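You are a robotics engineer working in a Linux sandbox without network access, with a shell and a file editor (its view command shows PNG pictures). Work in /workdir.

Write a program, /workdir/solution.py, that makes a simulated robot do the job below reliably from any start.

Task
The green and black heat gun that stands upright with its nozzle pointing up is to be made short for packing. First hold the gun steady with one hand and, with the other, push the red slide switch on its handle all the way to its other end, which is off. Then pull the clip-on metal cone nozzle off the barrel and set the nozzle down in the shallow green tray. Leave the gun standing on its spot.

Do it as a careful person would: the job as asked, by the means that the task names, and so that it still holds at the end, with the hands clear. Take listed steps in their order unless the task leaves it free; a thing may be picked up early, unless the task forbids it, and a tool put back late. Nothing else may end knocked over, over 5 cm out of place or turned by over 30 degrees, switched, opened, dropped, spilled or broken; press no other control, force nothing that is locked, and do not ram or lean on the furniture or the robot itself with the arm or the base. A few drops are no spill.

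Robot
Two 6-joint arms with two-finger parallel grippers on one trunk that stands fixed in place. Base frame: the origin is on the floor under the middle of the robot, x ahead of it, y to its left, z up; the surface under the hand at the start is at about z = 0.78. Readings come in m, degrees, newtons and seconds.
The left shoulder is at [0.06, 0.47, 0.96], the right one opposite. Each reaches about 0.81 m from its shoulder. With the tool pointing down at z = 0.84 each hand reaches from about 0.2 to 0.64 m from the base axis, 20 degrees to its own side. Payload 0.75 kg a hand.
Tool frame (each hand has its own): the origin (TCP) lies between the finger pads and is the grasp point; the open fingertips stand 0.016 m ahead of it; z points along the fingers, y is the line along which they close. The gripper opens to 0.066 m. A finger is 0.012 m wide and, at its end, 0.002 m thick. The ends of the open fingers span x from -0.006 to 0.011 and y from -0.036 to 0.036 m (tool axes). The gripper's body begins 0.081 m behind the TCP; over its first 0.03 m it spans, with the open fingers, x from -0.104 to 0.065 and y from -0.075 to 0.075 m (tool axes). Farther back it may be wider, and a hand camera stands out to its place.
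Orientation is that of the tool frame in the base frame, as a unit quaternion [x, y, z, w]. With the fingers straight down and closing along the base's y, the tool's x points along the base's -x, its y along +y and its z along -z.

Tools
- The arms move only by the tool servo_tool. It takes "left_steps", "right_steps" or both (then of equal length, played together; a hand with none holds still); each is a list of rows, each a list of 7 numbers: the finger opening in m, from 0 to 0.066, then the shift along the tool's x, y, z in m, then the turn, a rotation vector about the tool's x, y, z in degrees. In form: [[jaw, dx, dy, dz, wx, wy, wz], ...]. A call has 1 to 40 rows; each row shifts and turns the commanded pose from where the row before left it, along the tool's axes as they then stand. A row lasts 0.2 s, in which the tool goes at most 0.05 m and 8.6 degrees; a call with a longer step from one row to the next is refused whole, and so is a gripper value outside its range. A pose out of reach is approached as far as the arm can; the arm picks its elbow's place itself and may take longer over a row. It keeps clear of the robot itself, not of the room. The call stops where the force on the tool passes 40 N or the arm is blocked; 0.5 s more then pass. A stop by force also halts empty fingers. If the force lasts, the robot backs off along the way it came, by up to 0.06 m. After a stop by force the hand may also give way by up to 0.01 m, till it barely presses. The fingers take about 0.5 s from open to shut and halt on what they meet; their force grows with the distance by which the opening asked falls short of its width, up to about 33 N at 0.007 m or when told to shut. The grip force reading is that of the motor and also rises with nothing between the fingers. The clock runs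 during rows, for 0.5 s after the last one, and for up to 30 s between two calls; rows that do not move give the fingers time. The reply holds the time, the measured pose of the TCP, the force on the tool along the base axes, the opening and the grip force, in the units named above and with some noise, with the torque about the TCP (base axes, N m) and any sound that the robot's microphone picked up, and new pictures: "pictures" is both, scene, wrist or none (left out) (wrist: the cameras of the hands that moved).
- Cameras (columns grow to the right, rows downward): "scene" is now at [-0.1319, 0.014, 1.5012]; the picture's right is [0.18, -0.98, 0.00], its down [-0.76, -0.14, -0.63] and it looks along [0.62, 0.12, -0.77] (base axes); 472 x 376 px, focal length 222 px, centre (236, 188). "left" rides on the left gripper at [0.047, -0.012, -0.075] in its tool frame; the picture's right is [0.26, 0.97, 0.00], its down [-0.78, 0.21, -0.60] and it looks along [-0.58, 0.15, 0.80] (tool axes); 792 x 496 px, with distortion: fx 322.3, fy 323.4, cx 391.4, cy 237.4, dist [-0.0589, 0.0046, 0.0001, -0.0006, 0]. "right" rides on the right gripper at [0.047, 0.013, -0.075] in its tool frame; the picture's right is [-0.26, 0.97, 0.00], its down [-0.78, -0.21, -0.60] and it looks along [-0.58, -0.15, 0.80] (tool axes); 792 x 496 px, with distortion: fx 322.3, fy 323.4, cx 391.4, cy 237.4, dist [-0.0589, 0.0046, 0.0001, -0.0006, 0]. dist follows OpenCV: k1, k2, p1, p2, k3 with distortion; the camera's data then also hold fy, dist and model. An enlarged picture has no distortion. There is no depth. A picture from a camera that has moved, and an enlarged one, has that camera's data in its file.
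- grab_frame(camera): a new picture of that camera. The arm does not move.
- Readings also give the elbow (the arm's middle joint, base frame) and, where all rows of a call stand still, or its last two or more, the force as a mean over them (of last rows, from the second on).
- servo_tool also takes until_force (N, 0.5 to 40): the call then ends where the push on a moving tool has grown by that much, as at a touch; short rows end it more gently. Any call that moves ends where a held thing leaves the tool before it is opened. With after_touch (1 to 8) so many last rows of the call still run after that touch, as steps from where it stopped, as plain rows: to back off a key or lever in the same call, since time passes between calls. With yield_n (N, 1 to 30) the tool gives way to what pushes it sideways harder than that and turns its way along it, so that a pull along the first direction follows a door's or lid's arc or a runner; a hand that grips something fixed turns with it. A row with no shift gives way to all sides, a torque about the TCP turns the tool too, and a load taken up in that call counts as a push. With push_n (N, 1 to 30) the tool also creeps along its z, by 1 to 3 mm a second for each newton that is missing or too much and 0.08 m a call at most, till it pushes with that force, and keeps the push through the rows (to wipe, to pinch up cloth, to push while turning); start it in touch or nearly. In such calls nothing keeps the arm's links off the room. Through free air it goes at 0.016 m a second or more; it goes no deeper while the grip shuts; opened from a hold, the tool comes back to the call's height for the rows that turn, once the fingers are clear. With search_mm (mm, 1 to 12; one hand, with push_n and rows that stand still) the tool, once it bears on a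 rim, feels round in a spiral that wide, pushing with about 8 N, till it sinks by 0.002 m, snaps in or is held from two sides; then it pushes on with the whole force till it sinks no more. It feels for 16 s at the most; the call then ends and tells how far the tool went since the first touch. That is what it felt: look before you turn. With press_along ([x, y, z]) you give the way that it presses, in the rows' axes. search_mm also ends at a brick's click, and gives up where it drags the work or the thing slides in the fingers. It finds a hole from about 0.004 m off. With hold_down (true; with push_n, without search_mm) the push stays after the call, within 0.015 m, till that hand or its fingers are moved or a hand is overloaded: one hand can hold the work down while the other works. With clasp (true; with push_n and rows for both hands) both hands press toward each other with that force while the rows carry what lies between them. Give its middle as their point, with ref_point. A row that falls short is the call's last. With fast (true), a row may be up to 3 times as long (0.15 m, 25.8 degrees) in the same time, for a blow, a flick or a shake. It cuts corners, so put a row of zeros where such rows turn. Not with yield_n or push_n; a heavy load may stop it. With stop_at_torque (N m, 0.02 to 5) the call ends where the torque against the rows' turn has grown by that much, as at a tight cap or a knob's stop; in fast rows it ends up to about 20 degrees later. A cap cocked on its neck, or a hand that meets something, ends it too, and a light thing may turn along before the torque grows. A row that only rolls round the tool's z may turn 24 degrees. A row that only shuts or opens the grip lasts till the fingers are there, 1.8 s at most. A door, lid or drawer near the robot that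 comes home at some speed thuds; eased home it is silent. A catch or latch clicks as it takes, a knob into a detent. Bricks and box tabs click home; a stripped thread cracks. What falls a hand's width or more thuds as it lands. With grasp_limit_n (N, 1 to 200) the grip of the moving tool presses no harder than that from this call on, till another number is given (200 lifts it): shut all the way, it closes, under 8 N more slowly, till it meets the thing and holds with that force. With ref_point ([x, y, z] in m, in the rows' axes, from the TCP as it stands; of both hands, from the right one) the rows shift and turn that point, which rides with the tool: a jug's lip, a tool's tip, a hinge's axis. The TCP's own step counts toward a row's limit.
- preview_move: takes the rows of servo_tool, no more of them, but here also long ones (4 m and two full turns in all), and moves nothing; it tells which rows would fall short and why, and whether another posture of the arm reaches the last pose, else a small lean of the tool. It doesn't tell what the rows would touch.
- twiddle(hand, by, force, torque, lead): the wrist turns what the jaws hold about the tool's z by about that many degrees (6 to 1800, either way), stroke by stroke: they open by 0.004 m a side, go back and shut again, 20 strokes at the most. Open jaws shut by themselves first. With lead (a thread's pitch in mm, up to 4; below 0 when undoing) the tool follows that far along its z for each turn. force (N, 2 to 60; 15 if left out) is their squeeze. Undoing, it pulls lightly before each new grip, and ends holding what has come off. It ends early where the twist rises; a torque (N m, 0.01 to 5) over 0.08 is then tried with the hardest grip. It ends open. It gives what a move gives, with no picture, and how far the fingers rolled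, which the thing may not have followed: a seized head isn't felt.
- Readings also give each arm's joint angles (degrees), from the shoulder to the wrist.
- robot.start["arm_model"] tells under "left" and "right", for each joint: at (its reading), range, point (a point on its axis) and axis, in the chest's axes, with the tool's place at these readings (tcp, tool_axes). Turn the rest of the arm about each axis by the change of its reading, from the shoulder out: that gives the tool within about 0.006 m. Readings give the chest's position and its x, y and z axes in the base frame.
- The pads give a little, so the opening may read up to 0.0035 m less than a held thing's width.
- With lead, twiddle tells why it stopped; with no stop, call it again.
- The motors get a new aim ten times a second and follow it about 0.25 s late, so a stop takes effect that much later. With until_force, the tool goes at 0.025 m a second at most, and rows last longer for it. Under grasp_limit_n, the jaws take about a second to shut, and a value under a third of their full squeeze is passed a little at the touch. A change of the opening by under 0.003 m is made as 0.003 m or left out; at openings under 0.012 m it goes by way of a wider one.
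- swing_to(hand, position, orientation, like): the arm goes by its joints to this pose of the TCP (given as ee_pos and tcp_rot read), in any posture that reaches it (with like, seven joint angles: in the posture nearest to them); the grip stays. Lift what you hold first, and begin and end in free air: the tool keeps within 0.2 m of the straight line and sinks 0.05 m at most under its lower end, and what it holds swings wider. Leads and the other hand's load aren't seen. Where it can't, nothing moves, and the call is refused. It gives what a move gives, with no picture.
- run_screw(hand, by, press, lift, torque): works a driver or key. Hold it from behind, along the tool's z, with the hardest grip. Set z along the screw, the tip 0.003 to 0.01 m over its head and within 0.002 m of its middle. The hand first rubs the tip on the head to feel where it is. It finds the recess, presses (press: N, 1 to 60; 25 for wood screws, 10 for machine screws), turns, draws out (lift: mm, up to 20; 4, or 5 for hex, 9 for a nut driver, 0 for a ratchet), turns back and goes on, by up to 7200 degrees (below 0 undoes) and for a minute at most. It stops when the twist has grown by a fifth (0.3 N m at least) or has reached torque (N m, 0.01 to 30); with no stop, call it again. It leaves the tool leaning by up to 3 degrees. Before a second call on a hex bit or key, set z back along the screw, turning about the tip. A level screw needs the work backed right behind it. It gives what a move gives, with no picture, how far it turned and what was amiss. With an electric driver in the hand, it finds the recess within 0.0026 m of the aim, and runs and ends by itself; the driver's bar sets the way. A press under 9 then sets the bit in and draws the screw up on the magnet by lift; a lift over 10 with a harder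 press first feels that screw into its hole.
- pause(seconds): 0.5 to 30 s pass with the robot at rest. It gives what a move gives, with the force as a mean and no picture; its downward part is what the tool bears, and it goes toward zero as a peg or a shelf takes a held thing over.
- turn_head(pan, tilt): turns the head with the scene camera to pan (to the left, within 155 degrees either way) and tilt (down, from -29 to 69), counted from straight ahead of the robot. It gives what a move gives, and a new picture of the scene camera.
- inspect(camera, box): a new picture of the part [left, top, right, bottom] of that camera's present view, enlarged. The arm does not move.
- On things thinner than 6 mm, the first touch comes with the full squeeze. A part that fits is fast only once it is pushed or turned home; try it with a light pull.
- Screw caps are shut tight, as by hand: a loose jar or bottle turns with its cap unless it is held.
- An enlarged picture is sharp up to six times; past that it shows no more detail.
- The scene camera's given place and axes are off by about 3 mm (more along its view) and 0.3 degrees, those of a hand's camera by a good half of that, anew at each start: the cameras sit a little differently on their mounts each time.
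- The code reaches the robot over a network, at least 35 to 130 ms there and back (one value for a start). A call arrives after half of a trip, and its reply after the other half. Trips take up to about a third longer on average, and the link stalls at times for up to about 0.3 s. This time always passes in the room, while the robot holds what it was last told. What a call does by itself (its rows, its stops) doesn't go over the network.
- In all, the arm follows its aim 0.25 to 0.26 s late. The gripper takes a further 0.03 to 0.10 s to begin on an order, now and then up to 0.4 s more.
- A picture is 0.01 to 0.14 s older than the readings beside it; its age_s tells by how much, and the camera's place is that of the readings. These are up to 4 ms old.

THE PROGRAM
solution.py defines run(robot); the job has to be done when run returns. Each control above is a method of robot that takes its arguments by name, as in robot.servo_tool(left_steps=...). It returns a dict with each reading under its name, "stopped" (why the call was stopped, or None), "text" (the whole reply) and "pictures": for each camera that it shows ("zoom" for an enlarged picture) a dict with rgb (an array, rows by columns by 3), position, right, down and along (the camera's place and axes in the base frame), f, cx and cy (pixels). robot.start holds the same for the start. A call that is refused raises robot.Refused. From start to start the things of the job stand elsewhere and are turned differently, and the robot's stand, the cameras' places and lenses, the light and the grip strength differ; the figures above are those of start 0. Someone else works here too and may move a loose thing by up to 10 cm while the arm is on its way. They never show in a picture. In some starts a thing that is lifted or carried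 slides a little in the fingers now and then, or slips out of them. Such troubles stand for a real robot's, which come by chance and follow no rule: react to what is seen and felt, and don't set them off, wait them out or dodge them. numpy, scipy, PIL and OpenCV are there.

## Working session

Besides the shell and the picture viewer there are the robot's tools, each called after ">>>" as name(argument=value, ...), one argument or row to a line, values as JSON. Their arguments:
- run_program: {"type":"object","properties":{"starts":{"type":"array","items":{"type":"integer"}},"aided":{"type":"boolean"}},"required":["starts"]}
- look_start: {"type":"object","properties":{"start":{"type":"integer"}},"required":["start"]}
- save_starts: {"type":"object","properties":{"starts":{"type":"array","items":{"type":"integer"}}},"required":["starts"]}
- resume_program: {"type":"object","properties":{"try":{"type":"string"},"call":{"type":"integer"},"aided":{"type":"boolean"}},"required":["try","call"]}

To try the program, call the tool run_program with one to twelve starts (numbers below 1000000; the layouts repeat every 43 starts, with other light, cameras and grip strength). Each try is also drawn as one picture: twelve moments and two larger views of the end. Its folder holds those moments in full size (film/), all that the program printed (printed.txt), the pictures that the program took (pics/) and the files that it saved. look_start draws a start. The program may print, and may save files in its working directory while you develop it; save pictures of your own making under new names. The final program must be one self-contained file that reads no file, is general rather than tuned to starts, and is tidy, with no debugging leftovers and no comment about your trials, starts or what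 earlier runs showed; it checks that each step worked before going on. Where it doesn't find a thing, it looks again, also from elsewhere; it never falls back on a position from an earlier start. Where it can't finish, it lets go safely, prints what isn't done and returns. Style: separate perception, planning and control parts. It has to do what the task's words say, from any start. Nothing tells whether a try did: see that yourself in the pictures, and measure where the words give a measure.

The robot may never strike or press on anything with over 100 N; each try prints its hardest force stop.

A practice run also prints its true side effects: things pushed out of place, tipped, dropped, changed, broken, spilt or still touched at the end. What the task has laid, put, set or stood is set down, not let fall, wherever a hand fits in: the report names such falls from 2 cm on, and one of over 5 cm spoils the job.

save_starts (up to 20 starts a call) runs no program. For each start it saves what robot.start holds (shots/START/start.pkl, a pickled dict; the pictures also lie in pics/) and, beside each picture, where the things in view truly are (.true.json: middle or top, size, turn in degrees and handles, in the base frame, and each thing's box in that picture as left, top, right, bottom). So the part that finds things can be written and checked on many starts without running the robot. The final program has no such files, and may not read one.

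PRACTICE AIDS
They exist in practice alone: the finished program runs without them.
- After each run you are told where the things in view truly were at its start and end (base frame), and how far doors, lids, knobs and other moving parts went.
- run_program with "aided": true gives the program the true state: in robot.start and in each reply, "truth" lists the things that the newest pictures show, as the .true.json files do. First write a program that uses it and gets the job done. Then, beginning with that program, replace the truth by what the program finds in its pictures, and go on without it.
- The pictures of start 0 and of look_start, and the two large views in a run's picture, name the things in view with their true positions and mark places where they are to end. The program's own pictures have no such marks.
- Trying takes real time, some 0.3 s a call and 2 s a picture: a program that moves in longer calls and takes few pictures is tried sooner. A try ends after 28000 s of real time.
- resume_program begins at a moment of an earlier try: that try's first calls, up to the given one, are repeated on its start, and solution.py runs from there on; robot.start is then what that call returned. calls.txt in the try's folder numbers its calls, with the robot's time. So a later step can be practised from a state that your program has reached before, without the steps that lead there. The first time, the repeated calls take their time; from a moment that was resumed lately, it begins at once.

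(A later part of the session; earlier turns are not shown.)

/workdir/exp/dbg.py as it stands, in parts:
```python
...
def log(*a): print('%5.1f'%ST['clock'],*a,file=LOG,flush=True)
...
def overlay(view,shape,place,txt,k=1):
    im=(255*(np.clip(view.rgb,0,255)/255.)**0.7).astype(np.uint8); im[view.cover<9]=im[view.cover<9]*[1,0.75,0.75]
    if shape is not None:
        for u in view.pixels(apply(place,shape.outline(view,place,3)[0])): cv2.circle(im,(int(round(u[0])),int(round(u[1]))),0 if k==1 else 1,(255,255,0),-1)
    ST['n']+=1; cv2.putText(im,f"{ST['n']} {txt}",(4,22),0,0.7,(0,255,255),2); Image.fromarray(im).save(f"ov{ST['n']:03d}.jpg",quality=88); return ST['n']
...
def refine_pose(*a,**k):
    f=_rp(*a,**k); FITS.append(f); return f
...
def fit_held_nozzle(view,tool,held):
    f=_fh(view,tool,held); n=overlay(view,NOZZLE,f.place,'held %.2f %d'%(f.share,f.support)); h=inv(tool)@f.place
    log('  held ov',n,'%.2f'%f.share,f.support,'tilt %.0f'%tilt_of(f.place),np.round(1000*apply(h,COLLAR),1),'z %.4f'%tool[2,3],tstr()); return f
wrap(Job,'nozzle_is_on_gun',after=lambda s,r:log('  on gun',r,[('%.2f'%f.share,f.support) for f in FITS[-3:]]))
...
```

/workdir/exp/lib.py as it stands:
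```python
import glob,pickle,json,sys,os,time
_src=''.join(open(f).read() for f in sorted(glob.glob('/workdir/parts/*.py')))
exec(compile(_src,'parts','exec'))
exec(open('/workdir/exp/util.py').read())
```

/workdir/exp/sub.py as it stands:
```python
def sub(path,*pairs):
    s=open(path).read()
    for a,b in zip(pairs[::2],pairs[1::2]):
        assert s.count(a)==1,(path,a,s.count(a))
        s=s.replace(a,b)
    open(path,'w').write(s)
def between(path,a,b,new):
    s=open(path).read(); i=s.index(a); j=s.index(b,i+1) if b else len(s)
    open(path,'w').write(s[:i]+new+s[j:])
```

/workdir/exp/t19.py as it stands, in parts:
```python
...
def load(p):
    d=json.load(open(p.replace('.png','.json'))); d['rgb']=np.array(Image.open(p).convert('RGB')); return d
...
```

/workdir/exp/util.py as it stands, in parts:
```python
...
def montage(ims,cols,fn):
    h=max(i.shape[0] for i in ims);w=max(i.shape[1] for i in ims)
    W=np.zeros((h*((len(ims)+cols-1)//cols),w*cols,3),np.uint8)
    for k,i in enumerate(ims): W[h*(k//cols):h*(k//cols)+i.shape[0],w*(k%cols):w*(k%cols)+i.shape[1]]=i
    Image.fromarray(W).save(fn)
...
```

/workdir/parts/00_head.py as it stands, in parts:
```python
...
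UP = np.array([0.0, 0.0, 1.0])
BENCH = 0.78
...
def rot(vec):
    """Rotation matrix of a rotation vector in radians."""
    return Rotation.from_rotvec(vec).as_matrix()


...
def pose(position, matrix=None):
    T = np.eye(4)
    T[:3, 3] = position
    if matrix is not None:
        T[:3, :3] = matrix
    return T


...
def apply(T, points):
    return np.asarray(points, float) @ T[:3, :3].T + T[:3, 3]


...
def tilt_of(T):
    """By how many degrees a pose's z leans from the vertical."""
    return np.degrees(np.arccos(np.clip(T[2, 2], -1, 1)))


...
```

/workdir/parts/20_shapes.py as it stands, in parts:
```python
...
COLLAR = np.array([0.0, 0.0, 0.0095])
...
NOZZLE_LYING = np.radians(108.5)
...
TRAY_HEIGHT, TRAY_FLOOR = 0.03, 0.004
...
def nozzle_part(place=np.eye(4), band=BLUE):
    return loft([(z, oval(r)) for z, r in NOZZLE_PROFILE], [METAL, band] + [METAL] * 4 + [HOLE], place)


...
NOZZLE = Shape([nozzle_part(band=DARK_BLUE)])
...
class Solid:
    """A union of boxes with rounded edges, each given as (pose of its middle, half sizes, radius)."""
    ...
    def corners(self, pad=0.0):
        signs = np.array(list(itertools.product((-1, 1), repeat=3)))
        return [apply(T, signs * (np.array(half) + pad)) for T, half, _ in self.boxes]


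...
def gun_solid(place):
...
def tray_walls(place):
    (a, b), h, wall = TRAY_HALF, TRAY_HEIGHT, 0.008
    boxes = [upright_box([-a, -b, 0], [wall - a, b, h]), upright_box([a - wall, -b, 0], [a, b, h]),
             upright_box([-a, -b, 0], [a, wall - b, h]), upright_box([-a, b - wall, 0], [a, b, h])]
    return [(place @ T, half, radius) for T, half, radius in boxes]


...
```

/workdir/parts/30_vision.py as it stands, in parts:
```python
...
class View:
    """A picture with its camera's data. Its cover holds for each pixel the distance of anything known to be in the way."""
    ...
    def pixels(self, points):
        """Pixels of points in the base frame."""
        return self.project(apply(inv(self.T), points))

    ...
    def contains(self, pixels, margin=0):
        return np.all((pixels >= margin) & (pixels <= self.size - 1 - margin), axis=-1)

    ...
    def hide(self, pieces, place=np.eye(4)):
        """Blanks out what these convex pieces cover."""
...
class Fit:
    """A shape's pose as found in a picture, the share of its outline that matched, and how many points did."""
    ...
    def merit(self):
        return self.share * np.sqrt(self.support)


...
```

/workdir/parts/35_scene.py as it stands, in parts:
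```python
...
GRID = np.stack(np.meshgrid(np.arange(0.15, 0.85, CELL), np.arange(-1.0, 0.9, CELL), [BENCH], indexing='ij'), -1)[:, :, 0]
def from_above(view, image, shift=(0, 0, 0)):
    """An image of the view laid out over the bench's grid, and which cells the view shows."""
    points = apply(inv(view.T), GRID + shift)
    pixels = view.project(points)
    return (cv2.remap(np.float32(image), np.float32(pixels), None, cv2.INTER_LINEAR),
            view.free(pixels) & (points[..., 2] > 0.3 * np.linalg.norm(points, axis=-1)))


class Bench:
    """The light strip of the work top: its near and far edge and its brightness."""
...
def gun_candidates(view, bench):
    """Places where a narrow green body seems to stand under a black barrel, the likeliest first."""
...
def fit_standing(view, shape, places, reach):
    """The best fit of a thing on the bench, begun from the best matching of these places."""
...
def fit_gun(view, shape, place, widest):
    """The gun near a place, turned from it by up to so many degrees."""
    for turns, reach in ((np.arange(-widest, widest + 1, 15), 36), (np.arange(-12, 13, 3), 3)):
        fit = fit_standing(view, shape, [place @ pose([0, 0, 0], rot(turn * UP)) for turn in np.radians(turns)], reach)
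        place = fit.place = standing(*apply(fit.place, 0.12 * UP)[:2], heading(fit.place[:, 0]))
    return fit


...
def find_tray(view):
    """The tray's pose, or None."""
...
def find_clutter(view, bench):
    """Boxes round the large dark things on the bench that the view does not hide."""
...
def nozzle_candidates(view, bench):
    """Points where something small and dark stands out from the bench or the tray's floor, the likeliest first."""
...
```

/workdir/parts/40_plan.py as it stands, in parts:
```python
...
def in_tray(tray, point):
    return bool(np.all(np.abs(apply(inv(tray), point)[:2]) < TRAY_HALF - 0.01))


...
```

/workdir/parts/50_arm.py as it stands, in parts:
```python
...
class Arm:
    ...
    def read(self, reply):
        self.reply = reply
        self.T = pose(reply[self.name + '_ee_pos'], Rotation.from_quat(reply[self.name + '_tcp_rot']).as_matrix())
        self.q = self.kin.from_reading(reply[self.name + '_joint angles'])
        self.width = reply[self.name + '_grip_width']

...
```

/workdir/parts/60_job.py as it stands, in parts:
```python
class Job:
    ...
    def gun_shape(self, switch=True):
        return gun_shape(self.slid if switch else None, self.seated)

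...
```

```bash
cd /workdir && cat exp/t27.py; ls runs/033_start11/pics | tail -30 | grep png | tr '\n' ' '; cat runs/033_start11/pics/$(ls runs/033_start11/pics | grep 'zoom.json' | tail -1)
```

```text
exec(open('exp/t19.py').read().split("if __name__")[0])
import re
ims=[]
for run,z in [('024_start5','156'),('024_start4','185'),('023_start0','286'),('024_start14',None)]:
    scenes=sorted(glob.glob(f'runs/{run}/pics/*_scene.png')); zooms=sorted(glob.glob(f'runs/{run}/pics/*_zoom.png'))
    if z is None: z=[os.path.basename(p)[:3] for p in zooms if int(os.path.basename(p)[:3])>330][1]
    sc=[p for p in scenes if os.path.basename(p)[:3]<z][-1]
    v=View(load(sc)); b=Bench(v); gun=gun_candidates(v,b)[0]; v.hide(gun_solid(pose(gun)).corners(0.01)[:4]); tray=find_tray(v)
    view=View(load(f'runs/{run}/pics/{z}_zoom.png')); view.hide(Solid(gun_solid(pose(gun)).boxes[:4]+tray_walls(tray)).corners(0.006))
    pts=nozzle_candidates(view,b); print(run,z,pts.round(3).tolist())
    for p in pts[:1]:
        f=fit_loose_nozzle(view,p,BENCH+TRAY_FLOOR); print('  %.2f'%f.share,f.support,apply(f.place,[0,0,.03]),tilt_of(f.place)); ims.append(overlay(view,NOZZLE,f.place))
montage(ims,2,'m1.png')
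407_zoom.png 408_zoom.png 409_zoom.png 410_zoom.png 411_zoom.png 412_zoom.png 413_zoom.png 414_zoom.png 415_zoom.png 416_zoom.png 417_zoom.png 418_zoom.png 419_zoom.png 420_zoom.png 421_zoom.png {"position": [-0.1321, -0.0052, 1.4995], "right": [-0.0694, -0.9976, 0.0], "down": [-0.786, 0.0547, -0.6158], "along": [0.6144, -0.0427, -0.7879], "f": 2326.2, "cx": 2244.4, "cy": 361.4, "age_s": 0.133}
```

```bash
cd /workdir && cp -r parts parts_ctx5a && python3 - <<'P'
exec(open('exp/sub.py').read())
between('parts/35_scene.py','def nozzle_candidates','def fit_held_nozzle','''def nozzle_candidates(view, bench, count):
    """Points where something small stands out from the lengthwise stripes of the bench, the likeliest first."""
    light, seen = from_above(view, np.log(cv2.blur(view.rgb, (3, 3)) + 15), 0.012 * UP)
    odd = np.abs(light - ndimage.median_filter(light, (1, 21, 1))).max(axis=2)
    near_by = (GRID[..., 0] > bench.near - 0.02) & (GRID[..., 0] < bench.far + 0.1)
    score = ndimage.gaussian_filter(np.clip(odd - 0.1, 0, 0.4) * (seen & near_by), 2)
    peaks = (score == ndimage.maximum_filter(score, 13)) & (score > 0.015)
    return GRID[peaks][np.argsort(-score[peaks])][:count] + 0.012 * UP


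def fit_loose_nozzle(view, point, floor):
    """The nozzle near a point, standing or fallen onto its side, or leaning a little from either."""
    fits = []
    for tilt, turns in ((0, [0]), (NOZZLE_LYING, np.radians(np.arange(0, 360, 15)))):
        axes = [rot(turn * UP) @ rot([0, tilt, 0]) for turn in turns]
        height = floor - nozzle_part(pose([0, 0, 0], axes[0]))[0][:, 2].min()
        places = [pose([*(point - 0.01 * R[:, 2])[:2], height], R) for R in axes]
        fit = fit_standing(view, NOZZLE, places, 0.024 * view.focal[0] / np.linalg.norm(point - view.T[:3, 3]))
        leaning = refine_pose(view, NOZZLE, fit.place, apply(fit.place, COLLAR), [0.2] * 3 + [0.005, 0.005, 0.002])
        fits.append(leaning if leaning.merit() > 1.2 * fit.merit() else fit)
    return max(fits, key=Fit.merit)


''')
P
cat > exp/t32.py <<'P'
exec(open('exp/t19.py').read().split("if __name__")[0])
import re
def cases(run):
    """every search of a run: true nozzle, gun, scene picture and following zooms"""
    out=[]; calls=[l.split() for l in open(f'runs/{run}/calls.txt')]
    pics=sorted(glob.glob(f'runs/{run}/pics/*.png')); groups=[]
    for p in pics:
        if 'scene' in p: groups.append([p])
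        elif 'zoom' in p and groups: groups[-1].append(p)
    return groups
ims=[]
for run,true in [('032_start2',(.493,.106)),('033_start11',(.533,.265)),('033_start11',(.364,.301)),('033_start11',(.21,-.218)),('034_start13',(.556,.159)),('035_start10',(.321,.275)),('032_start4',(.34,.168)),('032_start9',(.431,.238)),('032_start15',(.537,.253)),('032_start7',(.427,.182))]:
    t=np.array([*true,BENCH+.012]); done=False
    for g in cases(run):
        js=[json.load(open(p.replace('.png','.json'))) for p in g[1:]]
        if len(g)<4: continue
        v=View(load(g[0])); b=Bench(v); cand=gun_candidates(v,b)
        gun=fit_gun(View(load(g[1])),gun_shape(0.016,False),pose(cand[0]),180).place; v.hide(gun_solid(gun).corners(0.006)); tray=find_tray(v)
        wide=[];close=[]
        for p,j in zip(g[2:],js[1:]):
            w=View(load(p)); px=w.pixels(t); scale=w.focal[0]/np.linalg.norm(t-w.T[:3,3])
            if w.contains(px,10) and scale<1400: wide.append(w)
            elif np.linalg.norm(px-w.size/2)<50 and scale>1400: close.append(w)
        if wide and close:
            view=wide[0]; view.hide(Solid(gun_solid(gun).boxes+tray_walls(tray)+find_clutter(v,b)).corners(0.006))
            pts=nozzle_candidates(view,b,6); d=np.linalg.norm(pts-t,axis=1); i=int(np.argmin(d))
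            t0=time.time(); f=fit_loose_nozzle(close[0],pts[i],BENCH+TRAY_FLOOR*in_tray(tray,t))
            print(run,'rank',i,'of',len(pts),'off %.3f'%d[i],'%.2f'%f.share,f.support,apply(f.place,[0,0,.03])-[*true,0],'tilt %.0f'%tilt_of(f.place),'%.1fs'%(time.time()-t0)); ims.append(overlay(close[0],NOZZLE,f.place)[60:440,120:500]); break
montage(ims,5,'m1.png')
P
python3 exp/t32.py
```

```text
032_start2 rank 0 of 6 off 0.056 0.19 20 [ 0.0206 -0.0245  0.7941] tilt 108 0.4s
034_start13 rank 0 of 5 off 0.014 0.65 72 [-0.0024  0.001   0.8095] tilt 15 0.4s
035_start10 rank 0 of 4 off 0.020 0.79 88 [ 0.0019 -0.0019  0.7943] tilt 108 0.5s
032_start4 rank 1 of 6 off 0.016 0.79 86 [ 0.0064 -0.0064  0.8138] tilt 0 0.4s
032_start9 rank 2 of 6 off 0.016 0.72 84 [-0.0036  0.0054  0.8139] tilt 0 0.4s
032_start15 rank 0 of 6 off 0.012 0.70 82 [0.0012 0.003  0.8136] tilt 2 0.4s
032_start7 rank 0 of 6 off 0.012 0.67 76 [0.0011 0.0098 0.8139] tilt 0 0.4s
```

```bash
cd /workdir && ls runs/033_start11/pics | grep png | awk 'NR%12==1' | tr '\n' ' '; cat > exp/t33.py <<'P'
exec(open('exp/t19.py').read().split("if __name__")[0])
def groups(run):
    out=[]
    for p in sorted(glob.glob(f'runs/{run}/pics/*.png')):
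        if 'scene' in p: out.append([p])
        elif 'zoom' in p and out: out[-1].append(p)
    return out
def geo(p):
    d=json.load(open(p.replace('.png','.json'))); d['rgb']=np.zeros((8,8,3)); v=View(d); v.size=np.array(Image.open(p).size); return v
CASES=[]
for run,true in [('032_start2',(.493,.106)),('033_start11',(.533,.265)),('033_start11',(.364,.301)),('033_start11',(.21,-.218)),('034_start13',(.556,.159)),('035_start10',(.321,.275)),('032_start4',(.34,.168)),('032_start9',(.431,.238)),('032_start15',(.537,.253)),('032_start7',(.427,.182)),('032_start3',(.427,.281)),('032_start16',(.452,.256))]:
    t=np.array([*true,BENCH+.012])
    for g in groups(run):
        wide=[];close=[]
        for p in g[2:]:
            w=geo(p); px=w.pixels(t); scale=w.focal[0]/np.linalg.norm(t-w.T[:3,3])
            if w.contains(px,30) and scale<w.size[1]/0.27: wide.append(p)
            elif np.linalg.norm(px-w.size/2)<70 and scale>w.size[1]/0.27: close.append(p)
        if wide and close:
            v=View(load(g[0])); b=Bench(v); cand=gun_candidates(v,b)
            gun=fit_gun(View(load(g[1])),gun_shape(0.016,False),pose(cand[0]),180).place; v.hide(gun_solid(gun).corners(0.006)); tray=find_tray(v)
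            view=View(load(wide[0])); view.hide(Solid(gun_solid(gun).boxes+tray_walls(tray)+find_clutter(v,b)).corners(0.006))
            CASES.append((run,t,view,b,View(load(close[0])),tray)); break
    else: print('none',run,true)
pickle.dump(CASES,open('/tmp/cases.pkl','wb'))
P
python3 exp/t33.py; cat > exp/t34.py <<'P'
exec(open('exp/lib.py').read())
CASES=pickle.load(open('/tmp/cases.pkl','rb'))
def cands(view,bench,ring,lo,hi,k):
    light, seen = from_above(view, np.log(cv2.blur(view.rgb, (3, 3)) + 15), 0.012 * UP)
    odd = np.min([np.abs(light - np.roll(light, shift, (0, 1))).max(axis=2) for shift in ring], axis=0)
    near_by = (GRID[..., 0] > bench.near - 0.02) & (GRID[..., 0] < bench.far + 0.1)
    score = ndimage.gaussian_filter(np.clip(odd - lo, 0, hi) * (seen & near_by), k)
    peaks = (score == ndimage.maximum_filter(score, 13)) & (score > 0.002)
    o=np.argsort(-score[peaks]); return GRID[peaks][o] + 0.012 * UP, score[peaks][o]
for name,ring in (('4',[(0,9),(0,-9),(9,0),(-9,0)]),('8',[(0,9),(0,-9),(9,0),(-9,0),(6,6),(6,-6),(-6,6),(-6,-6)]),('6',[(0,9),(0,-9),(6,6),(6,-6),(-6,6),(-6,-6)])):
  for lo,hi,k in ((0.1,0.4,2),(0.15,0.3,2.5)):
    out=[]
    for run,t,view,b,close,tray in CASES:
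        pts,s=cands(view,b,ring,lo,hi,k); d=np.linalg.norm(pts-t,axis=1); i=int(np.argmin(d)); out.append('%d:%.0f:%.0f/%.0f'%(i,1000*d[i],1000*s[i],1000*np.delete(s,i).max(initial=0)))
    print(name,lo,' '.join(out))
P
python3 exp/t34.py
```

```text
124_scene.png 157_left.png 210_zoom.png 236_scene.png 262_left.png 281_zoom.png 293_zoom.png 305_zoom.png 317_zoom.png 329_zoom.png 341_zoom.png 353_zoom.png 365_zoom.png 377_zoom.png 389_zoom.png 401_zoom.png 413_zoom.png none 033_start11 (0.21, -0.218)
none 035_start10 (0.321, 0.275)
4 0.1 0:11:305/146 10:75:2/74 0:11:209/77 1:23:145/205 2:21:183/201 1:7:134/145 0:12:242/131 0:12:176/87 0:13:240/73 0:18:234/206
4 0.15 0:11:207/87 3:110:14/40 0:8:128/44 1:23:84/143 1:21:99/132 1:3:78/88 0:12:151/76 0:12:96/39 0:9:146/31 1:18:135/136
8 0.1 0:11:294/105 8:75:2/47 0:6:160/76 0:21:115/88 0:16:162/146 0:7:114/109 0:17:223/101 0:17:140/72 0:13:225/71 0:17:202/81
8 0.15 0:11:193/59 4:101:8/15 0:8:94/42 0:21:62/44 1:16:85/90 0:7:63/60 0:12:135/53 0:17:73/32 0:13:132/30 0:17:114/38
6 0.1 0:14:333/111 9:75:2/83 0:8:200/127 0:21:209/105 0:16:194/146 0:8:136/125 0:17:251/157 0:19:159/158 0:13:240/177 0:17:210/96
6 0.15 0:11:217/61 6:144:2/39 0:13:129/75 0:21:122/58 0:16:107/91 0:2:83/70 0:12:152/94 2:19:85/98 0:13:140/113 0:17:119/44
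```

```bash
cd /workdir && ls && wc -l parts/*.py && diff -r parts parts_ctx5a | head -120
```

```text
__pycache__
build.sh
dev.sh
exp
k0.py
lay.py
lg.sh
lg2.sh
m1.png
mont.py
parts
parts_ctx3
parts_ctx5a
pics
rep.py
res.sh
runs
shape.pkl
shots
solution.py
start0
   91 parts/00_head.py
   70 parts/10_kin.py
  234 parts/20_shapes.py
  210 parts/30_vision.py
  171 parts/35_scene.py
  357 parts/40_plan.py
  160 parts/50_arm.py
  473 parts/60_job.py
 1766 total
diff -r parts/35_scene.py parts_ctx5a/35_scene.py
118,125c118,125
< def nozzle_candidates(view, bench, count):
<     """Points where something small stands out from the lengthwise stripes of the bench, the likeliest first."""
<     light, seen = from_above(view, np.log(cv2.blur(view.rgb, (3, 3)) + 15), 0.012 * UP)
<     odd = np.abs(light - ndimage.median_filter(light, (1, 21, 1))).max(axis=2)
<     near_by = (GRID[..., 0] > bench.near - 0.02) & (GRID[..., 0] < bench.far + 0.1)
<     score = ndimage.gaussian_filter(np.clip(odd - 0.1, 0, 0.4) * (seen & near_by), 2)
<     peaks = (score == ndimage.maximum_filter(score, 13)) & (score > 0.015)
<     return GRID[peaks][np.argsort(-score[peaks])][:count] + 0.012 * UP
---
> def nozzle_candidates(view, bench):
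>     """Points where something small and dark stands out from the bench or the tray's floor, the likeliest first."""
>     light = np.log(view.rgb.max(axis=2) + 15)
>     dip = cv2.morphologyEx(light, cv2.MORPH_BLACKHAT, cv2.getStructuringElement(cv2.MORPH_ELLIPSE, (41, 41)))
>     dip, seen = from_above(view, cv2.blur(np.clip(dip - 0.25, 0, 1), (5, 5)), 0.012 * UP)
>     score = ndimage.gaussian_filter(dip * (seen & bench.cells), 2)
>     peaks = (score == ndimage.maximum_filter(score, 11)) & (score > 0.004)
>     return GRID[peaks][np.argsort(-score[peaks])][:3] + 0.012 * UP
129c129
<     """The nozzle near a point, standing or fallen onto its side, or leaning a little from either."""
---
>     """The nozzle near a point, standing or fallen onto its side."""
134,137c134
<         places = [pose([*(point - 0.01 * R[:, 2])[:2], height], R) for R in axes]
<         fit = fit_standing(view, NOZZLE, places, 0.024 * view.focal[0] / np.linalg.norm(point - view.T[:3, 3]))
<         leaning = refine_pose(view, NOZZLE, fit.place, apply(fit.place, COLLAR), [0.2] * 3 + [0.005, 0.005, 0.002])
<         fits.append(leaning if leaning.merit() > 1.2 * fit.merit() else fit)
---
>         fits.append(fit_standing(view, NOZZLE, [pose([*(point - 0.01 * R[:, 2])[:2], height], R) for R in axes], 48))
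```

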